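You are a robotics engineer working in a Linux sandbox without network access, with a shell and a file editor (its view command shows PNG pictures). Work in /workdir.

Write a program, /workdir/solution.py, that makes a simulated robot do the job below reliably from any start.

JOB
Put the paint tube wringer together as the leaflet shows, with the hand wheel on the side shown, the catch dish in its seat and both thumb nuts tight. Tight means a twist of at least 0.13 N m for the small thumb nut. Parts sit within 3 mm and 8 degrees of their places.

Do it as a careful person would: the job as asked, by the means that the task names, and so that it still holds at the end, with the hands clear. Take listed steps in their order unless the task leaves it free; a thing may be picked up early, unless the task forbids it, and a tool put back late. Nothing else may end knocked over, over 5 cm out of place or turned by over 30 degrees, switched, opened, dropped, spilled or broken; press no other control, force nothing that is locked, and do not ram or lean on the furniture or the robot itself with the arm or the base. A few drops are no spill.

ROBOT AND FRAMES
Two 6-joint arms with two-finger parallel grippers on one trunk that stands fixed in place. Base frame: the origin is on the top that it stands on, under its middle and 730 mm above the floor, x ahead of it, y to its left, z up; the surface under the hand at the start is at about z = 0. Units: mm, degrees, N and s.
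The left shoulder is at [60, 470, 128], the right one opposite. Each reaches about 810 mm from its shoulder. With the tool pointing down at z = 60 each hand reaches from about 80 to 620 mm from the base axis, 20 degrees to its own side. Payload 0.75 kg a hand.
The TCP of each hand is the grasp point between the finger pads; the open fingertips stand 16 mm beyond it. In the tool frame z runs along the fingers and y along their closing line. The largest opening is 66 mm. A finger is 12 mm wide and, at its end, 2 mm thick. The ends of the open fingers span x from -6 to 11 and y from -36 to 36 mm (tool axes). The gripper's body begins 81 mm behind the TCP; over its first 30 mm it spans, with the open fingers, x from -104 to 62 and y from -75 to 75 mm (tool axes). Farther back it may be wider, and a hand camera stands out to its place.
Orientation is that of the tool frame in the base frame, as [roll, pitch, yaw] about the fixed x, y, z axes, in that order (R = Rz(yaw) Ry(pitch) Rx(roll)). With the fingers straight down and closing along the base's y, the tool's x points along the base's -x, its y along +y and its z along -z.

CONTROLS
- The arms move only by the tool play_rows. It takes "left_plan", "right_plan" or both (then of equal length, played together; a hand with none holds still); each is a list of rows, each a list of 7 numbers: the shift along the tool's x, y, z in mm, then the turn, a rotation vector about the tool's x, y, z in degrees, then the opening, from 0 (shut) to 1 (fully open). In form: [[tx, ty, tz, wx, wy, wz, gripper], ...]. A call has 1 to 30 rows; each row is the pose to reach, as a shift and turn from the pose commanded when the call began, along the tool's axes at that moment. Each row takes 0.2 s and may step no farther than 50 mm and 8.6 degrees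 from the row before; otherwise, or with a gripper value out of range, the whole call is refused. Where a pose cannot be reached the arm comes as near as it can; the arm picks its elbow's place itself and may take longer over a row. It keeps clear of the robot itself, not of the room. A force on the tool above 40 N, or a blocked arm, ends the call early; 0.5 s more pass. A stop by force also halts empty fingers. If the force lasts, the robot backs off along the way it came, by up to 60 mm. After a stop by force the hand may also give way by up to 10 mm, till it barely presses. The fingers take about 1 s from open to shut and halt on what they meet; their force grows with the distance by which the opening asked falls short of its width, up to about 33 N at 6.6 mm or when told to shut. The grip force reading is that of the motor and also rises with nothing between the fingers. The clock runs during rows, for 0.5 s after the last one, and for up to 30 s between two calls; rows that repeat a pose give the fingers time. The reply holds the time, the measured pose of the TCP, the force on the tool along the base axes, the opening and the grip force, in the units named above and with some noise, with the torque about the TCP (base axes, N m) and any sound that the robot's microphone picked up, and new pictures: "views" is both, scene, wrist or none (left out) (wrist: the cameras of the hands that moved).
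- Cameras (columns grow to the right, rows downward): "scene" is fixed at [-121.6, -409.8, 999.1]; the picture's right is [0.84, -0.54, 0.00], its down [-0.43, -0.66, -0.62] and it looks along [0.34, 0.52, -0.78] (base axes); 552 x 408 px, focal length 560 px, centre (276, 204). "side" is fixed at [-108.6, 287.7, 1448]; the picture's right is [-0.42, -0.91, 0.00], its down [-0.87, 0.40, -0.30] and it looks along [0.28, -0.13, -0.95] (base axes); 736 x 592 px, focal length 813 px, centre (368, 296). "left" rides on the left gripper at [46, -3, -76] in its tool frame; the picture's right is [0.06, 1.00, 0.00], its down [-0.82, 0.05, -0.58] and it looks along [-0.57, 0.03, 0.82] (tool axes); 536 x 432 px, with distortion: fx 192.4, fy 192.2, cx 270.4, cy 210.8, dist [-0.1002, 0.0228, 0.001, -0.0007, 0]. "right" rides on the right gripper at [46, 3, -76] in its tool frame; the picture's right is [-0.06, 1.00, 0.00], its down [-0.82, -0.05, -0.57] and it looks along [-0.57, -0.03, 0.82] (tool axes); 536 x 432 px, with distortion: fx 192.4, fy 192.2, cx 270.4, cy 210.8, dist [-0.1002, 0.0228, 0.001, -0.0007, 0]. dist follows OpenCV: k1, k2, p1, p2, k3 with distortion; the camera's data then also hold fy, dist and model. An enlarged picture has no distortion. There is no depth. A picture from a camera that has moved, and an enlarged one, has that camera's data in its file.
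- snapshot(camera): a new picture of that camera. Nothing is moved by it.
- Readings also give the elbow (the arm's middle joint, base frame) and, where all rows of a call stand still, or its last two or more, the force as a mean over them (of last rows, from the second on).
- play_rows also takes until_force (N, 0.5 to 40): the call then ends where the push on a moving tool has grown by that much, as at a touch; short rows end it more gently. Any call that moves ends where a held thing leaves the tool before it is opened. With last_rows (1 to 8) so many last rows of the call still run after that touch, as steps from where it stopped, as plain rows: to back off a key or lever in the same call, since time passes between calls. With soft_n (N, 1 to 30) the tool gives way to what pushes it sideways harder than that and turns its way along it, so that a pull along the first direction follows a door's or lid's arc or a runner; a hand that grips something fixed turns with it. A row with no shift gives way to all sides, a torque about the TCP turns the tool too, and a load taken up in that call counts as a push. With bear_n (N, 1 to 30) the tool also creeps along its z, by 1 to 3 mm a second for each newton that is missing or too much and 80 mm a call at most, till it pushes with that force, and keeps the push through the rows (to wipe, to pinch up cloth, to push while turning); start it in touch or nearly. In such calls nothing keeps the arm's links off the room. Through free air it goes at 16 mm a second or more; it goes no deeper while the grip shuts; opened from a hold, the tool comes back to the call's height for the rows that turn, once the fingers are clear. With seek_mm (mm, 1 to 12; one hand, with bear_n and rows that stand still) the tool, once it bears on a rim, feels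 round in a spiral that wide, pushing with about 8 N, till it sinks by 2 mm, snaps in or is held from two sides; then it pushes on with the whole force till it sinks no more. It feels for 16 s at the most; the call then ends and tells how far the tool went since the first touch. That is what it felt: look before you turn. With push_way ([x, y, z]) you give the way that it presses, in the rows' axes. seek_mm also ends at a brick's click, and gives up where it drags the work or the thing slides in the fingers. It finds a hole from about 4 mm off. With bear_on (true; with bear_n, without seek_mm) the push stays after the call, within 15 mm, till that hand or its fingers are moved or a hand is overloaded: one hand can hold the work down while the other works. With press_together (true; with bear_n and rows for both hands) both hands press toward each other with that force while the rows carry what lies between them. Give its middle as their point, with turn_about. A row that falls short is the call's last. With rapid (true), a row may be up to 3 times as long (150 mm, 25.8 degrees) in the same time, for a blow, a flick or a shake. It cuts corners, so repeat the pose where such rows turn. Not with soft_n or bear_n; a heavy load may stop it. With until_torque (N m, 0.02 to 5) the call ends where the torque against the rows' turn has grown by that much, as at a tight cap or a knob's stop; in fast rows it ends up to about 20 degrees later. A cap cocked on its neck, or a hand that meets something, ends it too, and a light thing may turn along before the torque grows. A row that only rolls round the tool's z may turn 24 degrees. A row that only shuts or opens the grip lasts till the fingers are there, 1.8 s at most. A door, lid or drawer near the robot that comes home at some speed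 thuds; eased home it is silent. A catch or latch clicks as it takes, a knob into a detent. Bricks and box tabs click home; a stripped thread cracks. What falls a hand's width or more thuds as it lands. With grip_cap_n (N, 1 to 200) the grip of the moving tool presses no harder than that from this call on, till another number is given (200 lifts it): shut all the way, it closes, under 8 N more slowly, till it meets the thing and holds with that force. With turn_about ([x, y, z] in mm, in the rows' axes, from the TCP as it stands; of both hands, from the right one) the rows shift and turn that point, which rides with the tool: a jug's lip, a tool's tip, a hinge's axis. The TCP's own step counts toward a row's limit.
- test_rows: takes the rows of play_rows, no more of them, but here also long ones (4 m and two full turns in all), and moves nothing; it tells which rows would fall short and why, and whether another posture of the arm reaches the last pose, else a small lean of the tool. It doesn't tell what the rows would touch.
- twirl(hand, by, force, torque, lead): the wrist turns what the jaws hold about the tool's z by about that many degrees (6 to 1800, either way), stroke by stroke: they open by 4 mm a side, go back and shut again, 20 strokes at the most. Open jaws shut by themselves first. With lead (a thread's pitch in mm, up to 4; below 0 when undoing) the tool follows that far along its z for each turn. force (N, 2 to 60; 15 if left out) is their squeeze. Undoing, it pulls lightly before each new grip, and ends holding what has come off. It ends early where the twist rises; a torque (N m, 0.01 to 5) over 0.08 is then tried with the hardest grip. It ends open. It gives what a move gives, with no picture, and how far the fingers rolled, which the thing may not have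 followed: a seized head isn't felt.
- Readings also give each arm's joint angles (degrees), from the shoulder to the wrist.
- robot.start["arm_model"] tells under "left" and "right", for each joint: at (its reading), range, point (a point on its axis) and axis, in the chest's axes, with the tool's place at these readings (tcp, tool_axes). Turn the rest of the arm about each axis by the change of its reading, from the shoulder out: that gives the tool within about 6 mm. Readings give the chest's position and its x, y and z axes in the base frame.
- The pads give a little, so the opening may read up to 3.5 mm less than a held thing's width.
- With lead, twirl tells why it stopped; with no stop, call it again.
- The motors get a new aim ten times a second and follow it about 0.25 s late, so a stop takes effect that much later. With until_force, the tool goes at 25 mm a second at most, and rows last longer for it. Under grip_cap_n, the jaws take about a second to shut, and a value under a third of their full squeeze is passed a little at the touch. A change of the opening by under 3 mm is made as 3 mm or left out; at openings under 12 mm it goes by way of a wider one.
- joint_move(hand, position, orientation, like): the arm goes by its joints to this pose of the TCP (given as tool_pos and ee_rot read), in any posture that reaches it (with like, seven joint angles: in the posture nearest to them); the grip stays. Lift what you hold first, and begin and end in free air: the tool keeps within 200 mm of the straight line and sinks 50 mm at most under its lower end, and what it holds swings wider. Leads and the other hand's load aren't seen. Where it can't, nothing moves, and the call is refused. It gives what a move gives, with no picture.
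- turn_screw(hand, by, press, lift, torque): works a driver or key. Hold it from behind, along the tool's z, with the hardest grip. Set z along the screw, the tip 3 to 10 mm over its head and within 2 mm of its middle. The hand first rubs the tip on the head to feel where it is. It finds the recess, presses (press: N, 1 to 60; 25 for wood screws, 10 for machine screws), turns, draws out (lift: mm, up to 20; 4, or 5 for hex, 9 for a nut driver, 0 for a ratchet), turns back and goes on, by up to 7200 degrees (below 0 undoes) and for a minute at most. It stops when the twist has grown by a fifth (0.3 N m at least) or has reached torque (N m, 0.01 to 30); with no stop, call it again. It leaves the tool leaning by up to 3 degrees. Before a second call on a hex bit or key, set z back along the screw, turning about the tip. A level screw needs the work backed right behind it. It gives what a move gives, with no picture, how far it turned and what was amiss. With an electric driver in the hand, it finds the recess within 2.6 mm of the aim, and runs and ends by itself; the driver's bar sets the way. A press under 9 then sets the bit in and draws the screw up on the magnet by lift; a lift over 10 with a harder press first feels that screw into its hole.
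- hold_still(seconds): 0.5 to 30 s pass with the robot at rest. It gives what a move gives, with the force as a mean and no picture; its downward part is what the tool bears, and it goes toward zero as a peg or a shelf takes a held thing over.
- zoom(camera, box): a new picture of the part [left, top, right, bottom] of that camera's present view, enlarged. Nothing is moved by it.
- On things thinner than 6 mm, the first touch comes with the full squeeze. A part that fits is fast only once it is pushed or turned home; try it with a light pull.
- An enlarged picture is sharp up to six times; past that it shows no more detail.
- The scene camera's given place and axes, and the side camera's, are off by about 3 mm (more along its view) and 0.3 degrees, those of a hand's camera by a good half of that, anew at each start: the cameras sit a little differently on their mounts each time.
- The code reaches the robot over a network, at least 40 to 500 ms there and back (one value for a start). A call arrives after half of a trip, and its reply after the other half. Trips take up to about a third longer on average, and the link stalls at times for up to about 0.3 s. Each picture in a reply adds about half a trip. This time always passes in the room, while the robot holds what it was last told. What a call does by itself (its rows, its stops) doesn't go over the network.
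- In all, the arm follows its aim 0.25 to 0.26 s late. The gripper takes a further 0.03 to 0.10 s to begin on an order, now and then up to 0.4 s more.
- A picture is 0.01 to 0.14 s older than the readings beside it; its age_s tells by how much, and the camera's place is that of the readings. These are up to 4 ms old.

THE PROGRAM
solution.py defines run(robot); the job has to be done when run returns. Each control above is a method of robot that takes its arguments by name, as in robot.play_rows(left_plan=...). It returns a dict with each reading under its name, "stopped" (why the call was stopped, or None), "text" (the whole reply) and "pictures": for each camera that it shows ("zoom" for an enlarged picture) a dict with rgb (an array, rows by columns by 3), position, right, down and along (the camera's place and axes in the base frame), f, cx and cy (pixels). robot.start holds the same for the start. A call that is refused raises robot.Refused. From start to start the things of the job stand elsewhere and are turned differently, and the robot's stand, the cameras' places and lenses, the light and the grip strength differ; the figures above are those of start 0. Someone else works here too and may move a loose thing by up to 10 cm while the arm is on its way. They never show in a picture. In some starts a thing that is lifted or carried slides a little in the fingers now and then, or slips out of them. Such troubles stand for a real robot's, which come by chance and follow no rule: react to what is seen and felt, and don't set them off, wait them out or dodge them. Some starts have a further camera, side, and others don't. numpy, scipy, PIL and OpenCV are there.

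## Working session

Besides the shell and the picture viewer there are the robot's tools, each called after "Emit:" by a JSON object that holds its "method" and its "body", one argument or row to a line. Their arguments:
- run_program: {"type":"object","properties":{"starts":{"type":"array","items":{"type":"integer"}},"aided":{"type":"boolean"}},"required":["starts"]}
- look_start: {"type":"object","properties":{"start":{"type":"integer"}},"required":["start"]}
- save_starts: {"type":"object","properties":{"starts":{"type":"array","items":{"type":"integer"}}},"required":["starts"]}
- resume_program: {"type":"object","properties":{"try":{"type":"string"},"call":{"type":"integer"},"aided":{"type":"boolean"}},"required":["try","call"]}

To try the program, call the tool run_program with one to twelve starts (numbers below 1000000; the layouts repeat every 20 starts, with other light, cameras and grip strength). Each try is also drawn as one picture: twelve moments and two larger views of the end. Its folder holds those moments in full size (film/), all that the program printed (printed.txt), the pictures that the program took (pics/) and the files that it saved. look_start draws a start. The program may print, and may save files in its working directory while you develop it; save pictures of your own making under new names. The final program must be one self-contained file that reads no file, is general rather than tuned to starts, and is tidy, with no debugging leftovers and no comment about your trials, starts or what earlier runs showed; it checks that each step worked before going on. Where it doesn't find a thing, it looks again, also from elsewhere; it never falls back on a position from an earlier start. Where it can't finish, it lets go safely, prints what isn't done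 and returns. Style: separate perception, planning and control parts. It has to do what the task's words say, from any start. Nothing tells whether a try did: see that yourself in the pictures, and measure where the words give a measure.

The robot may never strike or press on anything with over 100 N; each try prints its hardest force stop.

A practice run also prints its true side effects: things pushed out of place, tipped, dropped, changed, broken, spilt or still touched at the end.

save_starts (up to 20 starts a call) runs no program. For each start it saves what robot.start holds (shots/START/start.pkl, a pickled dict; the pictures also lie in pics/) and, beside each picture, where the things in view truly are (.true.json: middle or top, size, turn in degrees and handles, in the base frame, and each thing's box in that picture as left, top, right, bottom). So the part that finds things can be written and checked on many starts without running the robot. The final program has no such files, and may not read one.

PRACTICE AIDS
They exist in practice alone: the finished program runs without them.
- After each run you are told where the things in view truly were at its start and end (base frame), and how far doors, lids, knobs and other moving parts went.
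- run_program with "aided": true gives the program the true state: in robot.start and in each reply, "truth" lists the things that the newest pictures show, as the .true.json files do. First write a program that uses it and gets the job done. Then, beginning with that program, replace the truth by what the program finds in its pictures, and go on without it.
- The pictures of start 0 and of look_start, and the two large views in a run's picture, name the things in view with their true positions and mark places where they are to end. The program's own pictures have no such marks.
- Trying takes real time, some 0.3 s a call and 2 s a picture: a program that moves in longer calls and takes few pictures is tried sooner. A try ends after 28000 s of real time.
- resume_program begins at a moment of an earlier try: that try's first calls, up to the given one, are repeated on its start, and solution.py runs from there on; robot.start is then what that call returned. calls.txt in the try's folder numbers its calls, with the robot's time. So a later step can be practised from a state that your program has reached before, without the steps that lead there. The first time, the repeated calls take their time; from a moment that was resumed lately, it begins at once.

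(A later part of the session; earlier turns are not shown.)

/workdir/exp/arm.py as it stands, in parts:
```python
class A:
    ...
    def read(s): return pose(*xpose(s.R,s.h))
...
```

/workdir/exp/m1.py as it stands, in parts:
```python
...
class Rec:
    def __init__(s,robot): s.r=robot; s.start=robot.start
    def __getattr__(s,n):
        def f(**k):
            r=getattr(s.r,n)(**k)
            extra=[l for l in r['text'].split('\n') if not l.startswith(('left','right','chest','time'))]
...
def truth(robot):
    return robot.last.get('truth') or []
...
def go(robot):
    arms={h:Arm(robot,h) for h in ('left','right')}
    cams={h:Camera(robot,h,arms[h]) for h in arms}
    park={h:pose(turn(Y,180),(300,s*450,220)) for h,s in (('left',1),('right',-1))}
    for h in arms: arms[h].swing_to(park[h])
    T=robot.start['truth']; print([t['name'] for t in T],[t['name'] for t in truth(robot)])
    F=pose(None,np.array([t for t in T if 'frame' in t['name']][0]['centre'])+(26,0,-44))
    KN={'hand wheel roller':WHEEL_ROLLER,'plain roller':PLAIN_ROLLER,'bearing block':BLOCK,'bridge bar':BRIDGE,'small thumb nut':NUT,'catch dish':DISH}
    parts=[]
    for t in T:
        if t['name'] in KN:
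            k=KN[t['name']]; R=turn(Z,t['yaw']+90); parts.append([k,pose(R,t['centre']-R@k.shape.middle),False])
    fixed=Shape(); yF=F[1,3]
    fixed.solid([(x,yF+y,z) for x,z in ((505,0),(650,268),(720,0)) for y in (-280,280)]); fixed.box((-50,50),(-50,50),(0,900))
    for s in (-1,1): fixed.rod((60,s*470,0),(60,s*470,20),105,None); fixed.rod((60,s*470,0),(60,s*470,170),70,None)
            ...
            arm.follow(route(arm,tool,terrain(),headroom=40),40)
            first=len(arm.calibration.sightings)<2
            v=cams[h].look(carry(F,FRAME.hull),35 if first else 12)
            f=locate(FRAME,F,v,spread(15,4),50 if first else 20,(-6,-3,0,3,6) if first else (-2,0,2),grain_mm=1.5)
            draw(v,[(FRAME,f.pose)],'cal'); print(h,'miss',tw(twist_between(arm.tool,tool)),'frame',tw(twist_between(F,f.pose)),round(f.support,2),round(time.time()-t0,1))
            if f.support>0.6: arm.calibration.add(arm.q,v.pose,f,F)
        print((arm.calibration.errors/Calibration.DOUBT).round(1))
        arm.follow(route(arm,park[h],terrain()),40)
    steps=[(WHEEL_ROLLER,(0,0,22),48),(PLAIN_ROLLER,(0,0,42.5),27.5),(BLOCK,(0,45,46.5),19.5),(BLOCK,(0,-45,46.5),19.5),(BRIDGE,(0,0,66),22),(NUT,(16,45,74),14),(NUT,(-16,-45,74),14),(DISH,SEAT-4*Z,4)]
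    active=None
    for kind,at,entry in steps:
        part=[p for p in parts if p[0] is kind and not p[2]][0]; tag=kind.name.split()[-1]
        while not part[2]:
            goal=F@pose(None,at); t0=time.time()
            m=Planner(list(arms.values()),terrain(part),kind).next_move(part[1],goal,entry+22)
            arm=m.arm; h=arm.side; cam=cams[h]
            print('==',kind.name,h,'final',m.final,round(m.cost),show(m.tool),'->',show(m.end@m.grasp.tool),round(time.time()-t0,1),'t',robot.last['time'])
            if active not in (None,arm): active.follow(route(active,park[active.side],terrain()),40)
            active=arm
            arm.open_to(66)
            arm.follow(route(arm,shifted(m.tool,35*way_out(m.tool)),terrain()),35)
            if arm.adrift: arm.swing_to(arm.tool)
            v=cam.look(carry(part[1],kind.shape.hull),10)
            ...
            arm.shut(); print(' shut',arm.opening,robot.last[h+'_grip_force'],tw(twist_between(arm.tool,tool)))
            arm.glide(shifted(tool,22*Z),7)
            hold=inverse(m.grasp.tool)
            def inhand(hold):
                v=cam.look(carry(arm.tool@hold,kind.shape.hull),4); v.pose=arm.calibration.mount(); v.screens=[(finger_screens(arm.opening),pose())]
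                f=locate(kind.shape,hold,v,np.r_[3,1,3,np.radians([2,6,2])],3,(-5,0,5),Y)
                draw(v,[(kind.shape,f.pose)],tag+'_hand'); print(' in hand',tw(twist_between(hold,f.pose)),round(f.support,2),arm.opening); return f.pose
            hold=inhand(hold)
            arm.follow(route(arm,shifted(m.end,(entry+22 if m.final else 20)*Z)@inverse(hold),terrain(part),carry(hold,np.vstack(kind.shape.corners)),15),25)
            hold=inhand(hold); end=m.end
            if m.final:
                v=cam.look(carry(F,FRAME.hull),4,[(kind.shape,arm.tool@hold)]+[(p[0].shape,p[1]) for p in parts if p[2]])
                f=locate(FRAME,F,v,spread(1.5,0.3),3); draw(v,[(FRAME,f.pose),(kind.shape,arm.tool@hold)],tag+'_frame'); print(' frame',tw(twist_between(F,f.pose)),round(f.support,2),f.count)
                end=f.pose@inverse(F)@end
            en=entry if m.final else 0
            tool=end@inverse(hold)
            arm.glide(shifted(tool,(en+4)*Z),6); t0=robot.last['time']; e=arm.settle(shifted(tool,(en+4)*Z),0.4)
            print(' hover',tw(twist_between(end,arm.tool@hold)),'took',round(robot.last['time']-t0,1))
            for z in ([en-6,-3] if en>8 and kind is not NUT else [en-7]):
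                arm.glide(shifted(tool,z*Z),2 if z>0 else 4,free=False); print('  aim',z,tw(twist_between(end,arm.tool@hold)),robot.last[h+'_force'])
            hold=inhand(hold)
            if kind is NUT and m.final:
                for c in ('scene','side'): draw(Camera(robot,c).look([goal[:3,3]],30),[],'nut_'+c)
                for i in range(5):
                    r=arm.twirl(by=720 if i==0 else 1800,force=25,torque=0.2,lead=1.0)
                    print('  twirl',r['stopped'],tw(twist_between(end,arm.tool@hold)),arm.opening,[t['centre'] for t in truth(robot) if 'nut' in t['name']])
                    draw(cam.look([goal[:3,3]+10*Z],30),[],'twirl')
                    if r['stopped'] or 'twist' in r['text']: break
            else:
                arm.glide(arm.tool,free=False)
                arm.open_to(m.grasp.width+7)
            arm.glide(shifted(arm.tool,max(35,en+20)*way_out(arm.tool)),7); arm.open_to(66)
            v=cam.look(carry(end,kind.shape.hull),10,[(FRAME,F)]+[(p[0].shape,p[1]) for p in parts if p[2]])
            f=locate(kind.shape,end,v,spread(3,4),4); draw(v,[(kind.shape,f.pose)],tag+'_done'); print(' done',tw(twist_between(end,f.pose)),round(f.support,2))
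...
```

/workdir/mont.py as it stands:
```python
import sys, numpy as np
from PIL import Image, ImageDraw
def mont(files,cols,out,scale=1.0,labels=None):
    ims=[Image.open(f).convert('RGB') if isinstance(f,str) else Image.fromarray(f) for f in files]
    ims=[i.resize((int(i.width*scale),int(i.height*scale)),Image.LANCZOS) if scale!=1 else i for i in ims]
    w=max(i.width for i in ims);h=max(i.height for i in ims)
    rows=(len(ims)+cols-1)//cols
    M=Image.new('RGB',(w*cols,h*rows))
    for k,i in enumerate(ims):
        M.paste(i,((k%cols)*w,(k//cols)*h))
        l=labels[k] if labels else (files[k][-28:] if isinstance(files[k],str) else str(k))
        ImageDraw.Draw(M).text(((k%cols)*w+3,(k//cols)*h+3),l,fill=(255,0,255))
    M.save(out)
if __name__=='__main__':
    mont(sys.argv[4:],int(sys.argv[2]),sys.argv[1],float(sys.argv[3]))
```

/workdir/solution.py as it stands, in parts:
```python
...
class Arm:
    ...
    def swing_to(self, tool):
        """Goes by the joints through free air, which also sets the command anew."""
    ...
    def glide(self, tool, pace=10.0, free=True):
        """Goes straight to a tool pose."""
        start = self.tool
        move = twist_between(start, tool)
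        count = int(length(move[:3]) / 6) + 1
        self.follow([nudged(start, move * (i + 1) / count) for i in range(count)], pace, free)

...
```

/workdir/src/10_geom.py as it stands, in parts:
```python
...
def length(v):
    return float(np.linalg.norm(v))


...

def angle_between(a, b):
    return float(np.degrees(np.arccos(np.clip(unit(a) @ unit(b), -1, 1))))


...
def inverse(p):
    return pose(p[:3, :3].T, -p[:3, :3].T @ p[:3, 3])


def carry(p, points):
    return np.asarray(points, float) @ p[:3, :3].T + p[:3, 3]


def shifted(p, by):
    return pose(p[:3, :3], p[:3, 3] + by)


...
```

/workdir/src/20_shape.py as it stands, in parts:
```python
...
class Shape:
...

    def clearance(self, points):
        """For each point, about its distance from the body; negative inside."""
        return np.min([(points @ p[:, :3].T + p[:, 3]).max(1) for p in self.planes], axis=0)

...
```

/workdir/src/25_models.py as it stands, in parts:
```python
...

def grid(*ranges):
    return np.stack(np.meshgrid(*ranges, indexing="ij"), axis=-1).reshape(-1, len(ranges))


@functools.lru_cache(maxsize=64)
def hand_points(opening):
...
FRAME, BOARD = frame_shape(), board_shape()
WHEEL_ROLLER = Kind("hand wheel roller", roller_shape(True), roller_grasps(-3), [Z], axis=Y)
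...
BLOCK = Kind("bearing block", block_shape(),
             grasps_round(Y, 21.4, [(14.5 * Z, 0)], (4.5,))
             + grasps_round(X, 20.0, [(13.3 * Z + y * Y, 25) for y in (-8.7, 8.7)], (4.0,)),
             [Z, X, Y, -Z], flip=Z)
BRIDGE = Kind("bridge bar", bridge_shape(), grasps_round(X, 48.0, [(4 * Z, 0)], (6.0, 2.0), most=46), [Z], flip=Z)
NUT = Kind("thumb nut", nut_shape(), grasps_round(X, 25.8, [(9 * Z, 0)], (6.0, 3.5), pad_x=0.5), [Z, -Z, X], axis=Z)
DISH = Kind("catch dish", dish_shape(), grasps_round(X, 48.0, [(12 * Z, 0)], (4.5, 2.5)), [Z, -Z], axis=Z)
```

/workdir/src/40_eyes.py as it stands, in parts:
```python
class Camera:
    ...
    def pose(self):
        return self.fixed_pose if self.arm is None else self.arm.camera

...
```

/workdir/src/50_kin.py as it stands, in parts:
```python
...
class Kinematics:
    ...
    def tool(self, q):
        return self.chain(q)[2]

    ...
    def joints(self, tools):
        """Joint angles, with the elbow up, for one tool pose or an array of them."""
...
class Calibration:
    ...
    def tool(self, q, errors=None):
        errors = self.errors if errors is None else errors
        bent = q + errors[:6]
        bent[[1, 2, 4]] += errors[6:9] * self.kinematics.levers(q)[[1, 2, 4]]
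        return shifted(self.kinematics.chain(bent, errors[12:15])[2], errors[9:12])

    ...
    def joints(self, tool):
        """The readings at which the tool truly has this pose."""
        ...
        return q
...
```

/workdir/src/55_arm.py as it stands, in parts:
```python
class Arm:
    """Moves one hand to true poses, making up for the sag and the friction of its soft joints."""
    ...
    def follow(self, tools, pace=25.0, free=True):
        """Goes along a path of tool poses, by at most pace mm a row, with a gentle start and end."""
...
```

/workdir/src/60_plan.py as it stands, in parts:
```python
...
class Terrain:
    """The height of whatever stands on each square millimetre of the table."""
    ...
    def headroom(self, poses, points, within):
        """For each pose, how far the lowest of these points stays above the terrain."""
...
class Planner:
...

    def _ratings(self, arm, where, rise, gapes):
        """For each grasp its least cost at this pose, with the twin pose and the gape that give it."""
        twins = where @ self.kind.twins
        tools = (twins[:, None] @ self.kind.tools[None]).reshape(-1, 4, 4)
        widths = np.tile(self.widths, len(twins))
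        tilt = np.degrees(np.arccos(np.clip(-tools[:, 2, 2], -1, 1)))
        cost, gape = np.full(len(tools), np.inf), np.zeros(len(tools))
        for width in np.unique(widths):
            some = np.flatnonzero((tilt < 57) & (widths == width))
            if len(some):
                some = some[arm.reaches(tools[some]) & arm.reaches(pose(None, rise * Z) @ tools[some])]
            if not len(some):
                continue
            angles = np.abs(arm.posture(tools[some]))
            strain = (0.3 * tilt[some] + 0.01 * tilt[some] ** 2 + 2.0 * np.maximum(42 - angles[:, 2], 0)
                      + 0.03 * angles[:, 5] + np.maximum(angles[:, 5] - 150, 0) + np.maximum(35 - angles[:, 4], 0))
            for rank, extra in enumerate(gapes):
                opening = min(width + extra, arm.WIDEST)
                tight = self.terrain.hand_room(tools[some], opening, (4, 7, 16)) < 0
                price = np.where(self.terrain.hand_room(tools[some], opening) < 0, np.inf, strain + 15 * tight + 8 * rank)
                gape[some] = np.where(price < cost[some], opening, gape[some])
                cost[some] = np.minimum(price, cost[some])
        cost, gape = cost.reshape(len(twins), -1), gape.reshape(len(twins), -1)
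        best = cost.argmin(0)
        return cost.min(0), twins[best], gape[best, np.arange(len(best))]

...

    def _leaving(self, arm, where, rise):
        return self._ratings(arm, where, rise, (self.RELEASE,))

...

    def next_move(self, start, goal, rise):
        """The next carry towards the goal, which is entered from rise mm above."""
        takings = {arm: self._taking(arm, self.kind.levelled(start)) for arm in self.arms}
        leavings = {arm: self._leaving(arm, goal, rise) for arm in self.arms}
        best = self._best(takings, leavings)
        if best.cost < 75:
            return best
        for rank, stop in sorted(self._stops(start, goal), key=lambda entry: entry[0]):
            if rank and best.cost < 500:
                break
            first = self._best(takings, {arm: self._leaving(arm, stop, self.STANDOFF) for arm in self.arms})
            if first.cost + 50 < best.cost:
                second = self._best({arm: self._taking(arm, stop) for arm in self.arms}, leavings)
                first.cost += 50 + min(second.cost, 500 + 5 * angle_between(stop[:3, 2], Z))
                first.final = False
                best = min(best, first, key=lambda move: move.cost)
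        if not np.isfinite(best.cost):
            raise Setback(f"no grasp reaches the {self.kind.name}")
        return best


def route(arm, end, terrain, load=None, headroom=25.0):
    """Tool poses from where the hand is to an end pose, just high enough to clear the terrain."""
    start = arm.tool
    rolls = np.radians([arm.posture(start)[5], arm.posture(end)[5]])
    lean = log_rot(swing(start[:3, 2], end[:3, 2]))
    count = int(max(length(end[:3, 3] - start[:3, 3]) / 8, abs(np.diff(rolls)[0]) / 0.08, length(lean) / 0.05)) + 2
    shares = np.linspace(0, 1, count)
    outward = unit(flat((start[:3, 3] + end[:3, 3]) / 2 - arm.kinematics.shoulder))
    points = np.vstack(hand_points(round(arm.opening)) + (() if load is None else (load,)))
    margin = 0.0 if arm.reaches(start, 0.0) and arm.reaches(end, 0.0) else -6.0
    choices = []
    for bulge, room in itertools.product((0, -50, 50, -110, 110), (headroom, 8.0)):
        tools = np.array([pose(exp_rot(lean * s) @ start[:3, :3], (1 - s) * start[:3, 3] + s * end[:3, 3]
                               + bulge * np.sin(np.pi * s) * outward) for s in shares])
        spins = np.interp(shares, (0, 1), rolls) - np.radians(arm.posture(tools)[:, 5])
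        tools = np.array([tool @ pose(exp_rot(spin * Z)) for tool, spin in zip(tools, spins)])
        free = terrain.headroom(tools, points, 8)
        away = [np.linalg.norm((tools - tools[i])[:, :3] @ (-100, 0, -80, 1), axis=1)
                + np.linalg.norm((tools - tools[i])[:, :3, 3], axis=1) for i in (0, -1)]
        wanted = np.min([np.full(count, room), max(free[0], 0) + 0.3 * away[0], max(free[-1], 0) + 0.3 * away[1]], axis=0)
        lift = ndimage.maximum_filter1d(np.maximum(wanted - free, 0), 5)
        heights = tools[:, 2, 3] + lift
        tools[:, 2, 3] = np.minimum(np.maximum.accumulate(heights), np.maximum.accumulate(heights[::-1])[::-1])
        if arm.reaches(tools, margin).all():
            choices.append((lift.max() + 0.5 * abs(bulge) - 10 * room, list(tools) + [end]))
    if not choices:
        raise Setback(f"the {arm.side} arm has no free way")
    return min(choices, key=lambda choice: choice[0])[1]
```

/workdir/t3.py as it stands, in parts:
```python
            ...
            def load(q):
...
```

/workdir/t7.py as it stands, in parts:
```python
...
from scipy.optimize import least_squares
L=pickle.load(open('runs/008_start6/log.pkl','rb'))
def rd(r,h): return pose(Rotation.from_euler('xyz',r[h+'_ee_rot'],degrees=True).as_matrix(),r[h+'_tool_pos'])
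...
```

View /workdir/runs/012_start3/film.png

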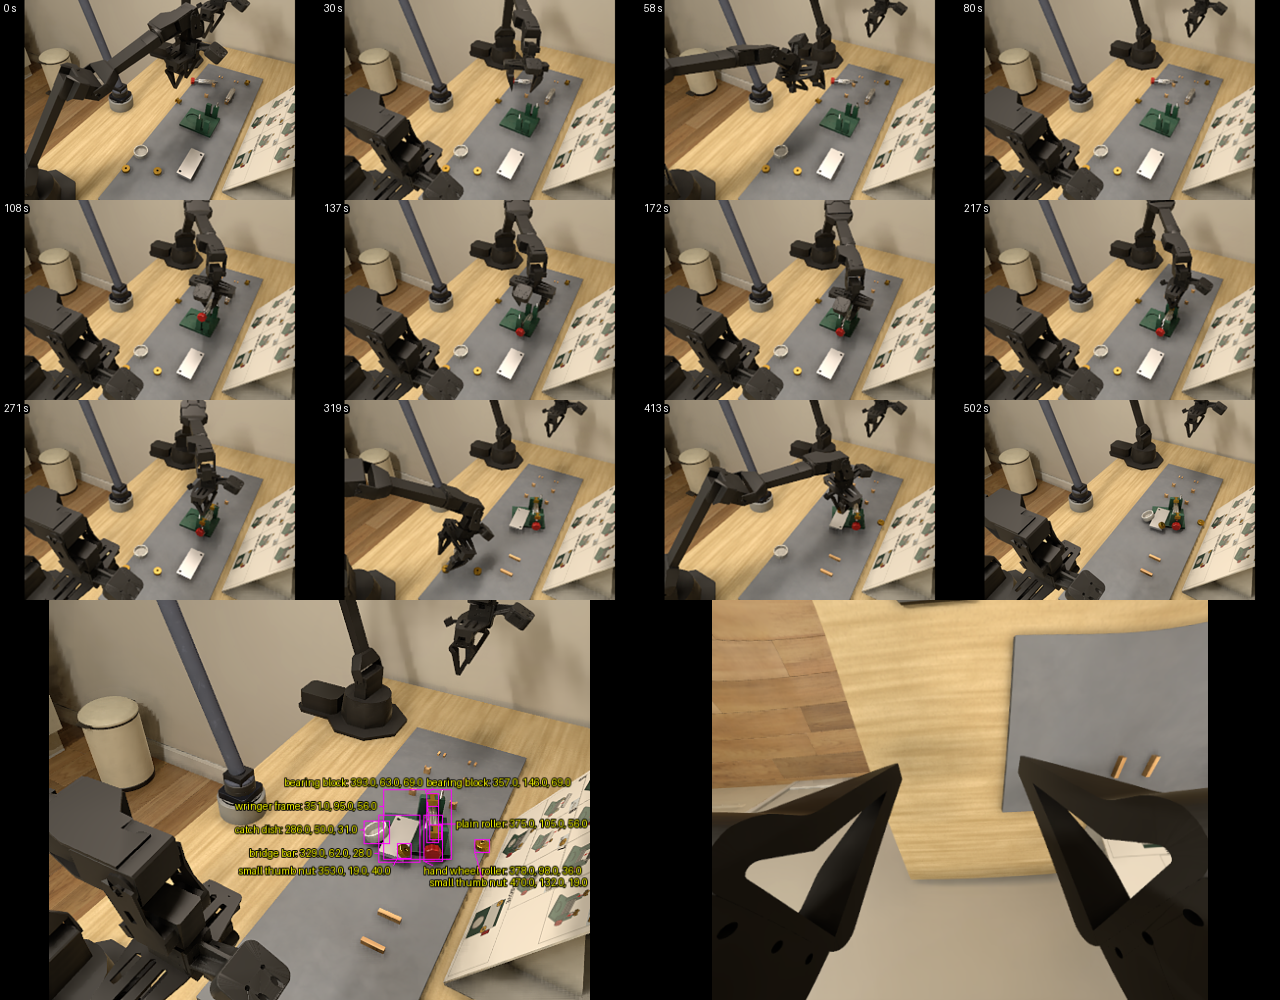

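```bash
cd /workdir; ls runs/012_start3/*.jpg | grep -n -E "bar|block_done" | cut -c1-60 | tr '\n' ' '; python3 mont.py v/a.png 4 0.8 $(ls runs/012_start3/d*block_done.jpg | tail -1) $(ls runs/012_start3/d*bar*.jpg | head -4) $(ls runs/012_start6/d*bar_see.jpg)  $(ls runs/012_start6/d*nut_frame.jpg) $(ls runs/012_start6/d*nut_scene.jpg); awk '$2>268 && $2<305' runs/012_start3/calls.txt | tr '\n' ';'
```

```text
32:runs/012_start3/d032_block_done.jpg 38:runs/012_start3/d038_block_done.jpg 39:runs/012_start3/d039_bar_see.jpg 40:runs/012_start3/d040_bar_hand.jpg 41:runs/012_start3/d041_bar_hand.jpg 42:runs/012_start3/d042_bar_frame.jpg 43:runs/012_start3/d043_bar_hand.jpg 44:runs/012_start3/d044_bar_done.jpg 153 270.9 s play_rows;154 272.2 s play_rows;155 272.3 s zoom;156 276.8 s play_rows;157 277.6 s play_rows;158 282.1 s play_rows;159 282.2 s zoom;160 283.2 s play_rows;161 285.6 s play_rows;162 288.0 s play_rows;163 289.4 s play_rows;164 290.8 s play_rows;165 293.4 s play_rows;166 293.6 s zoom;167 297.6 s play_rows;168 297.7 s zoom;169 297.9 s zoom;170 300.5 s play_rows;171 301.9 s play_rows;172 304.1 s play_rows;
```

View /workdir/v/a.png

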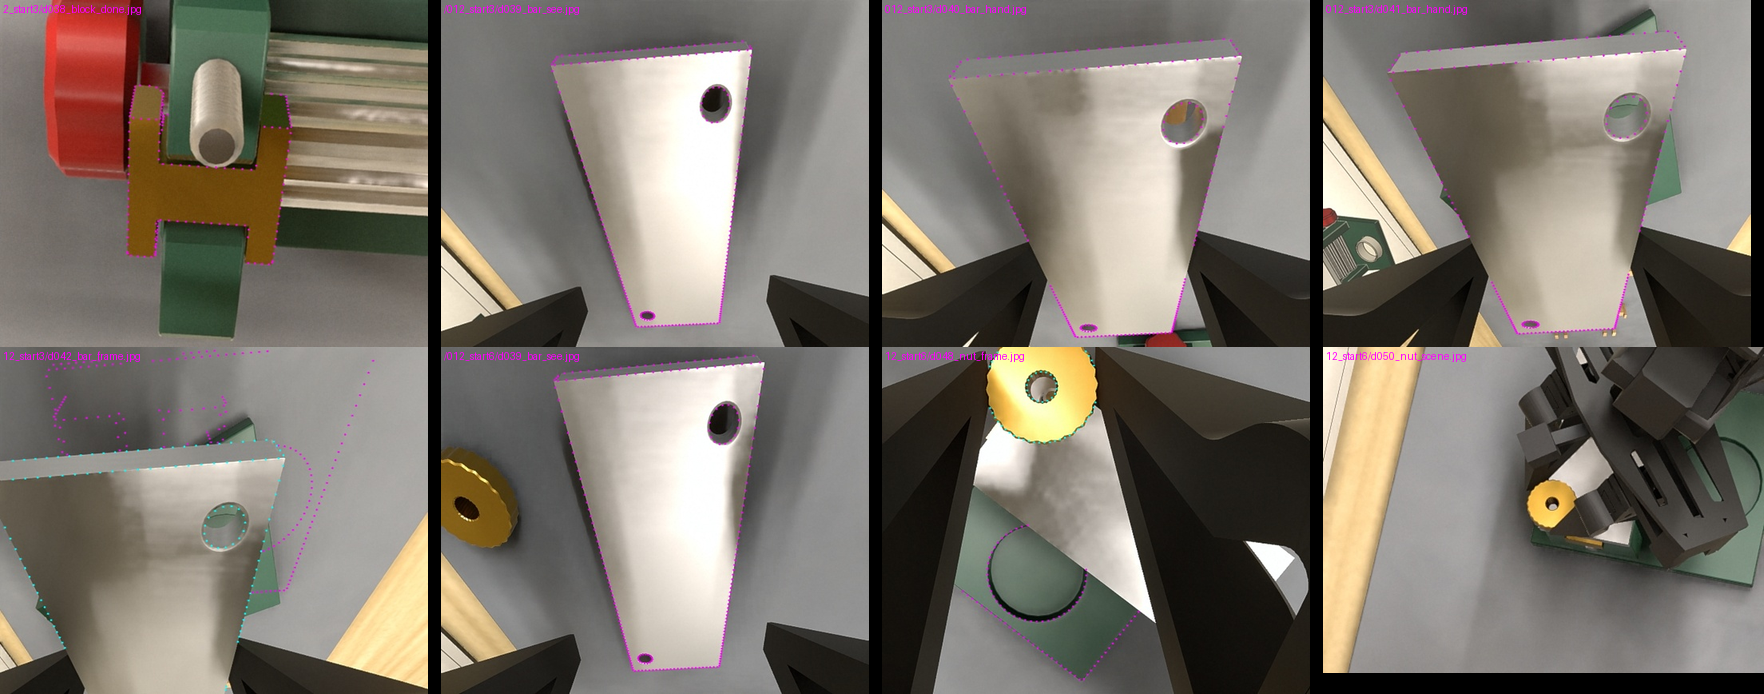

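```bash
cd /workdir && cat > t9.py <<'EOF'
from dev import *
class R: start=pickle.load(open('shots/3/start.pkl','rb'))
arm=Arm(R,'right'); F=pose(None,(360,55,12))
E=lambda p,e: pose(Rotation.from_euler('xyz',e,degrees=True).as_matrix(),p)
a=E([385,-141.5,58.2],[180,22.5,-90]); b=E([360,53.5,92.2+44],[180,22.5,-90])
hold=inverse(shifted(a,-22*Z))@pose(None,(385,-140,22))
arm.q=arm.kinematics.joints(a); arm.opening=47
T=Terrain([(BOARD,F),(FRAME,F),(WHEEL_ROLLER.shape,shifted(F,22*Z)),(BLOCK.shape,shifted(F,(0,-45,46.5)))])
P=route(arm,b,T,carry(hold,np.vstack(BRIDGE.shape.corners)),15)
dense=carry(hold,grid(np.linspace(-24,24,25),np.linspace(-55,55,56),[0]))
def drive(qs,free):
    for q in qs:
        t=arm.kinematics.tool(q); print((t@hold)[:3,3].round(),[T.headroom(t[None],dense,w)[0].round() for w in (0,8)])
arm._drive=drive; arm.follow(P,25)
EOF
python3 t9.py
```

```text
[ 381. -137.   47.] [np.float64(25.0), np.float64(25.0)]
[ 372. -132.   53.] [np.float64(30.0), np.float64(30.0)]
[ 361. -123.   61.] [np.float64(39.0), np.float64(39.0)]
[ 349. -106.   72.] [np.float64(50.0), np.float64(50.0)]
[343. -86.  82.] [np.float64(60.0), np.float64(60.0)]
[342. -66.  92.] [np.float64(43.0), np.float64(42.0)]
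[343. -44.  99.] [np.float64(1.0), np.float64(1.0)]
[345. -22. 103.] [np.float64(5.0), np.float64(5.0)]
[349.   0. 108.] [np.float64(10.0), np.float64(10.0)]
[353.  22. 114.] [np.float64(16.0), np.float64(16.0)]
[357.  39. 118.] [np.float64(20.0), np.float64(20.0)]
[359.  50. 121.] [np.float64(23.0), np.float64(23.0)]
[360.  55. 122.] [np.float64(24.0), np.float64(24.0)]
```

```bash
cd /workdir && python3 - <<'EOF'
p='src/20_shape.py'; s=open(p).read()
s=s.replace('''    def clearance(self, points):''','''    @functools.cached_property
    def filling(self):
        """Points all through the body, a few mm apart."""
        sides = zip(self.hull.min(0), self.hull.max(0))
        points = grid(*[np.linspace(low, high, 2 * int((high - low) / 14) + 3) for low, high in sides])
        return np.vstack([points[self.clearance(points) < 1], self.hull])

    def clearance(self, points):''')
open(p,'w').write(s)
p='src/25_models.py'; s=open(p).read()
g='''def grid(*ranges):
    return np.stack(np.meshgrid(*ranges, indexing="ij"), axis=-1).reshape(-1, len(ranges))


'''
s=s.replace(g,''); open(p,'w').write(s)
p='src/10_geom.py'; s=open(p).read(); s=s.replace("def angle_between",g+"def angle_between"); open(p,'w').write(s)
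p='src/60_plan.py'; s=open(p).read()
s=s.replace("def _ratings(self, arm, where, rise, gapes):","def _ratings(self, arm, where, rise, gapes, lean=57):").replace("(tilt < 57)","(tilt < lean)")
s=s.replace("""    def _leaving(self, arm, where, rise):
        return self._ratings(arm, where, rise, (self.RELEASE,))""","""    def _leaving(self, arm, where, rise, lean=57):
        return self._ratings(arm, where, rise, (self.RELEASE,), lean)""")
s=s.replace("def next_move(self, start, goal, rise):","def next_move(self, start, goal, rise, lean):").replace("self._leaving(arm, goal, rise)","self._leaving(arm, goal, rise, lean)")
s=s.replace("np.maximum(wanted - free, 0), 5)","np.maximum(wanted - free, 0), 9)")
open(p,'w').write(s)
p='exp/m1.py'; s=open(p).read()
s=s.replace("next_move(part[1],goal,entry+22)","next_move(part[1],goal,entry+22,2 if kind is NUT else 57)").replace("np.vstack(kind.shape.corners)","kind.shape.filling")
s=s.replace("""        part=[p for p in parts if p[0] is kind and not p[2]][0]; tag""","""        done=[p for p in parts if p[0] is kind and length(p[1][:3,3]-carry(F,at))<5]
        if done: done[0][2]=True; continue
        if RESUME and kind not in (NUT,DISH): parts.append([kind,F@pose(None,at),True]); continue
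        part=[p for p in parts if p[0] is kind and not p[2]][0]; tag""")
s=s.replace("(NUT,(16,45,74),14),(NUT,(-16,-45,74),14)","(NUT,(-16,-45,74),14),(NUT,(16,45,74),14)")
s=s.replace("    T=robot.start['truth'];","    RESUME=robot.start['time']>1; T=pickle.load(open('/workdir/truth6.pkl','rb')) if RESUME else robot.start['truth'];")
s=s.replace("if 'nut' in t['name']])","if 'nut' in t['name']],[(t['centre'],t['yaw']) for t in truth(robot) if 'frame' in t['name']],r[h+'_wrist_torque'])")
import pickle
T=pickle.load(open('runs/008_start6/log.pkl','rb'))[0][2]['truth']
s=s.replace("pickle.load(open('/workdir/truth6.pkl','rb'))",repr([{k:t[k] for k in('name','centre','yaw')} for t in T]))
s=s.replace("    for h in arms: arms[h].swing_to(park[h])","    for h in arms:\n        if arms[h].tool[2,3]<180: arms[h].command=arms[h].reading; arms[h].glide(shifted(arms[h].tool,30*Z))\n        arms[h].swing_to(park[h])")
open(p,'w').write(s)
EOF
cat src/*.py exp/m1.py > solution.py; awk '$2>308 && $2<315' runs/012_start6/calls.txt
```

```text
170 308.1 s play_rows
171 311.6 s play_rows
172 312.6 s play_rows
173 312.7 s zoom
174 314.0 s play_rows
```

Emit:
{"method": "resume_program", "body": {
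  "try": "012_start6",
  "call": 172,
  "aided": true
}}

```text
start 6: the program crashed; ended at 313 s after 0 calls; force stops 0; side effects: none; picture: runs/013_start6/film.png
truly, at the start (base frame, mm): hand wheel roller middle [293.0, 172.0, 25.0], turned -38.0 degrees; plain roller middle [384.0, 260.0, 30.0], turned -90.0 degrees; bearing block middle [393.0, 355.0, 22.0], turned -103.0 degrees; bearing block middle [407.0, 457.0, 22.0], turned -13.0 degrees; bridge bar middle [385.0, -140.0, 26.0], turned -90.0 degrees; catch dish middle [452.0, -311.0, 21.0], turned 175.0 degrees; small thumb nut middle [211.0, -302.0, 19.0], turned -39.0 degrees; small thumb nut middle [449.0, -169.0, 19.0], turned -179.0 degrees; wringer frame middle [334.0, 55.0, 56.0], turned -90.0 degrees; tube wringer board middle [340.0, 55.0, 15.0], turned -90.0 degrees; tube wringer leaflet middle [613.0, 86.0, 133.0], turned -89.0 degrees
truly, at the end (base frame, mm): hand wheel roller middle [361.0, 45.0, 36.0], turned -90.0 degrees; plain roller middle [360.0, 56.0, 56.0], turned -90.0 degrees; bearing block middle [360.0, 101.0, 69.0], turned -90.0 degrees; bearing block middle [360.0, 10.0, 69.0], turned 90.0 degrees; bridge bar middle [359.0, 55.0, 84.0], turned -90.0 degrees; catch dish middle [452.0, -311.0, 21.0], turned 175.0 degrees; small thumb nut middle [211.0, -302.0, 19.0], turned -39.0 degrees; small thumb nut middle [449.0, -169.0, 19.0], turned -179.0 degrees; wringer frame middle [334.0, 55.0, 56.0], turned -90.0 degrees; tube wringer board middle [340.0, 55.0, 15.0], turned -90.0 degrees; tube wringer leaflet middle [613.0, 86.0, 133.0], turned -89.0 degrees
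Traceback (most recent call last):
  File "solution.py", line 1181, in run
    try: go(Rec(robot))
         ~~^^^^^^^^^^^^
  File "solution.py", line 1193, in go
    arms={h:Arm(robot,h) for h in ('left','right')}
            ~~~^^^^^^^^^
  File "solution.py", line 839, in __init__
    mount = inverse(self.reading) @ View(robot.start["pictures"][side]).pose
                                         ~~~~~~~~~~~~~~~~~~~~~~~^^^^^^
KeyError: 'left'
```

```bash
cd /workdir && python3 - <<'EOF'
p='exp/m1.py'; s=open(p).read()
s=s.replace("    def __init__(s,robot): s.r=robot; s.start=robot.start\n","""    def __init__(s,robot):
        s.r=robot; s.start=dict(robot.start)
        if 'left' not in s.start['pictures']: s.start['pictures']={c:robot.snapshot(camera=c)['pictures'][c] for c in ('scene','side','left','right')}
""")
open(p,'w').write(s)
EOF
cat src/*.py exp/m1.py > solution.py
```

```text
(no output)
```

Emit:
{"method": "resume_program", "body": {
  "try": "012_start6",
  "call": 172,
  "aided": true
}}

```text
start 6: the program ran to its end; ended at 712 s after 163 calls; force stops 0; side effects: none; picture: runs/014_start6/film.png
truly, at the start (base frame, mm): hand wheel roller middle [293.0, 172.0, 25.0], turned -38.0 degrees; plain roller middle [384.0, 260.0, 30.0], turned -90.0 degrees; bearing block middle [393.0, 355.0, 22.0], turned -103.0 degrees; bearing block middle [407.0, 457.0, 22.0], turned -13.0 degrees; bridge bar middle [385.0, -140.0, 26.0], turned -90.0 degrees; catch dish middle [452.0, -311.0, 21.0], turned 175.0 degrees; small thumb nut middle [211.0, -302.0, 19.0], turned -39.0 degrees; small thumb nut middle [449.0, -169.0, 19.0], turned -179.0 degrees; wringer frame middle [334.0, 55.0, 56.0], turned -90.0 degrees;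 tube wringer board middle [340.0, 55.0, 15.0], turned -90.0 degrees; tube wringer leaflet middle [613.0, 86.0, 133.0], turned -89.0 degrees
truly, at the end (base frame, mm): hand wheel roller middle [360.0, 46.0, 36.0], turned -89.0 degrees; plain roller middle [360.0, 56.0, 56.0], turned -89.0 degrees; bearing block middle [360.0, 102.0, 69.0], turned -89.0 degrees; bearing block middle [361.0, 11.0, 69.0], turned 91.0 degrees; bridge bar middle [360.0, 55.0, 84.0], turned -89.0 degrees; catch dish middle [302.0, 56.0, 28.0], turned 159.0 degrees; small thumb nut middle [320.0, 7.0, 31.0], turned 41.0 degrees; small thumb nut middle [375.0, 101.0, 101.0], turned 70.0 degrees; wringer frame middle [334.0, 56.0, 56.0], turned -89.0 degrees
right final False 50 [ 449.31 -168.61   31.  ] [-180.    0. -129.] -> [230.17   0.47  31.  ] [-180.    0. -110.] 1.1 t 461.9
 seen [-2.02  4.68  0.29] [ 1.16  0.45 -0.01] 0.78
 at grasp [0.44 0.38 0.79] [ 0.06  0.05 -0.  ]
 shut 24.4 32.7 [0.74 0.38 0.59] [ 0.08 -0.09 -0.01]
 in hand [ 0.16  0.07 -1.1 ] [-1.43 -3.93 -0.09] 0.81 24.4
 in hand [-0.14  0.12  0.14] [-0.7  -0.3  -0.05] 0.79 24.4
 hover [-0.08  0.16  4.45] [-0.08 -0.03 -0.2 ] took 5.0
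  aim -7 [-0.27 -0.31  2.15] [ 0.01 -0.06 -0.1 ] [-0.4, 1.7, 13.8]
 in hand [ 0.06  0.13 -0.28] [-0.43 -0.1  -0.03] 0.81 24.4
 done [ 0.7   1.8  -0.96] [ 7.94 -6.23  0.02] 0.72
== thumb nut left final True 0 [230.17  -0.47  31.  ] [180.   0. 110.] -> [376.32  99.62 105.  ] [180.   0. 130.] 0.3 t 510.9
 seen [ 0.91 -3.73 -0.49] [-1.88  0.16 -0.18] 0.78
 at grasp [-0.26 -0.18 -1.39] [-0.17  0.15  0.01]
 shut 24.8 33.2 [-0.16 -0.08 -1.39] [-0.13  0.05  0.01]
 in hand [-1.66  0.03  2.02] [-0.04 -1.9  -0.  ] 0.81 24.8
 in hand [0.45 0.04 0.09] [ 0.07  3.51 -0.  ] 0.74 24.8
 frame [-5.07 -1.7   3.57] [-0.35  0.15 -0.55] 0.82 205
 hover [ 0.32 -0.11 18.27] [-0.08 -0.08  0.04] took 2.1
  aim 7 [-0.51  0.48 10.06] [0.17 0.25 0.04] [3.2, -5.4, 11.0]
 in hand [-0.28  0.13  0.37] [-0.39 -0.48  0.01] 0.77 24.8
   ! twirl 624.6 fingers rolled: 153.0 | strokes: 5
  twirl None [-1.17 -2.89 -5.14] [   1.39   -2.48 -175.44] 65.9 [[320.0, 7.0, 31.0], [376.0, 101.0, 101.0]] [([334.0, 56.0, 56.0], -89.0)] [0.13, 0.0, -0.04]
   ! twirl 656.3 fingers rolled: 3.0 | strokes: 3 | stopped: the arm has no room for the strokes
  twirl the arm has no room for the strokes [ 1.94  2.54 -5.43] [   1.13   -1.47 -174.75] 24.8 [[320.0, 7.0, 31.0], [375.0, 101.0, 101.0]] [([334.0, 56.0, 56.0], -89.0)] [-0.16, 0.27, 0.06]
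 done [0.97 1.47 4.88] [ 1.5   2.96 -0.02] 0.78
== catch dish right final True 16 [ 451.49 -311.24   35.76] [ 180.   15. -155.] -> [302.35  54.9   41.56] [-180.   15. -170.] 0.4 t 661.1
 seen [0.02 1.96 1.46] [ 1.69 -0.12 -2.78] 0.39
 at grasp [0.14 0.03 0.49] [-0.27 -0.07  0.22]
 shut 46.4 33.0 [-0.36  0.63  0.29] [-0.01  0.05  0.  ]
 in hand [-0.63 -0.06 -1.05] [-0.19 -0.3   0.05] 0.87 46.4
 in hand [ 0.05 -0.   -0.09] [-0.03  0.05  0.01] 0.86 46.4
 frame [-4.02  1.41  3.39] [-0.04  0.37  0.57] 0.57 172
 hover [ 0.13 -0.07  8.13] [ 0.03 -0.12 -0.13] took 0.0
  aim -3 [-0.79  0.21 -0.17] [ 0.22 -0.09  0.12] [-3.5, -7.6, 5.7]
 in hand [ 0.15  0.01 -0.18] [ 0.02  0.23 -0.01] 0.91 46.4
 done [-2.07  1.35 -0.57] [ 1.19  1.56 -0.01] 0.89
```

```bash
cd /workdir && sed -n 2,32p runs/014_start6/printed.txt | cut -c1-210; python3 mont.py v/a.png 5 0.7 $(ls runs/014_start6/d*.jpg | grep -E "nut_frame|nut_scene|nut_side|twirl|end_" | head -10)
```

```text
left fingers [ 1.91  0.24 -3.15] [ 0. -0. -0.] 0.9935573322542207
left miss [ 1.63 -0.55 -0.05] [-0.01  0.13  0.22] frame [-4.71 -2.56  1.57] [-0.41  0.76 -0.97] 0.56 2.8
left miss [-0.34  0.55  0.7 ] [ 0.04 -0.11 -0.25] frame [ 2.34 -1.98 13.18] [-0.3  -1.61  0.  ] 0.43 2.1
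left miss [ 0.2   0.05 -1.89] [ 0.27 -0.04  0.02] frame [-3.28  0.62 -0.12] [ 0.03  0.69 -0.45] 0.58 2.2
left miss [-0.26 -0.49  0.34] [-0.19  0.25 -0.13] frame [-5.67  1.37 -1.11] [ 0.26  1.12 -0.69] 0.5 2.5
left miss [-0.91  0.54 -0.04] [ 0.   -0.12 -0.07] frame [-0.73  0.18 12.76] [-1.28 -1.71 -0.51] 0.38 2.8
left miss [-0.89  0.04 -2.46] [0.28 0.29 0.1 ] frame [-1.33 -0.37  9.41] [ 1.24 -1.23 -0.17] 0.39 5.5
[0. 0. 0. 0. 0. 0. 0. 0. 0. 0. 0. 0. 0. 0. 0. 0. 0. 0. 0. 0. 0.]
right fingers [ 2.12  0.53 -1.11] [ 0. -0. -0.] 0.963860490412929
right miss [0.12 1.83 5.59] [ 0.66 -0.07 -0.17] frame [-7.97  6.42  6.04] [1.57 1.63 0.92] 0.55 2.4
right miss [ 0.25 -1.63  2.58] [-0.05 -0.32  0.2 ] frame [-0.49 10.05 15.68] [2.77 0.01 0.6 ] 0.48 2.7
right miss [-0.06  0.57 -4.14] [-0.23  0.26  0.04] frame [-5.19  3.3   4.42] [0.9  1.27 0.25] 0.52 3.4
right miss [-0.04  0.39  2.86] [ 0.31 -0.28  0.01] frame [-7.6   3.04  1.38] [0.71 2.06 0.63] 0.49 2.4
right miss [-1.77 -0.9   0.7 ] [-0.02 -0.02  0.19] frame [-5.67  7.83  8.98] [ 2.73 -0.97  0.94] 0.46 2.0
right miss [ 1.53 -1.38 -0.99] [-0.36  0.04 -0.21] frame [-6.02  4.37  4.91] [1.41 1.66 0.76] 0.45 4.8
[0. 0. 0. 0. 0. 0. 0. 0. 0. 0. 0. 0. 0. 0. 0. 0. 0. 0. 0. 0. 0.]
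== thumb nut right final True 24 [ 211.31 -301.61   31.  ] [-180.    0. -129.] -> [344.25  10.43 105.  ] [ 180.    0. -120.] 0.3 t 395.5
 seen [-4.4   6.34  1.01] [ 0.97  0.4  -2.33] 0.68
 at grasp [ 0.04 -0.09  0.61] [-0.18 -0.09 -0.01]
 shut 24.8 32.9 [ 0.14 -0.19  0.51] [-0.18 -0.09  0.09]
 in hand [-0.2  -0.06 -0.09] [-0.82 -0.41  0.  ] 0.77 24.8
 in hand [0.03 0.05 0.02] [-0.07  0.15 -0.01] 0.75 24.8
 frame [-3.28  4.07  1.4 ] [-0.   -0.04  0.35] 0.39 198
 hover [ 0.24  0.66 18.57] [ 0.13 -0.04 -0.05] took 14.2
  aim 7 [-0.42  0.39 13.87] [ 0.53 -0.15  0.05] [9.7, 16.8, 6.1]
 in hand [ 0.16  0.11 -0.19] [-0.42  0.35  0.  ] 0.76 24.8
   ! twirl 457.2 fingers rolled: 150.0 | strokes: 2 | stopped: the grip shut on nothing
  twirl the grip shut on nothing [-1.74 -6.48  9.47] [   3.89   -0.93 -174.42] 5.0 [[320.0, 6.0, 31.0], [449.0, -169.0, 19.0]] [([334.0, 55.0, 56.0], -90.0)] [-0.1, 0.07, 0.0]
 done [-1.08  1.06  0.99] [-0.05  0.04 -0.  ] 0.12
== thumb nut right final False 50 [ 449.31 -168.61   31.  ] [-180.    0. -129.] -> [230.17   0.47  31.  ] [-180.    0. -110.] 1.1 t 461.9
 seen [-2.02  4.68  0.29] [ 1.16  0.45 -0.01] 0.78
```

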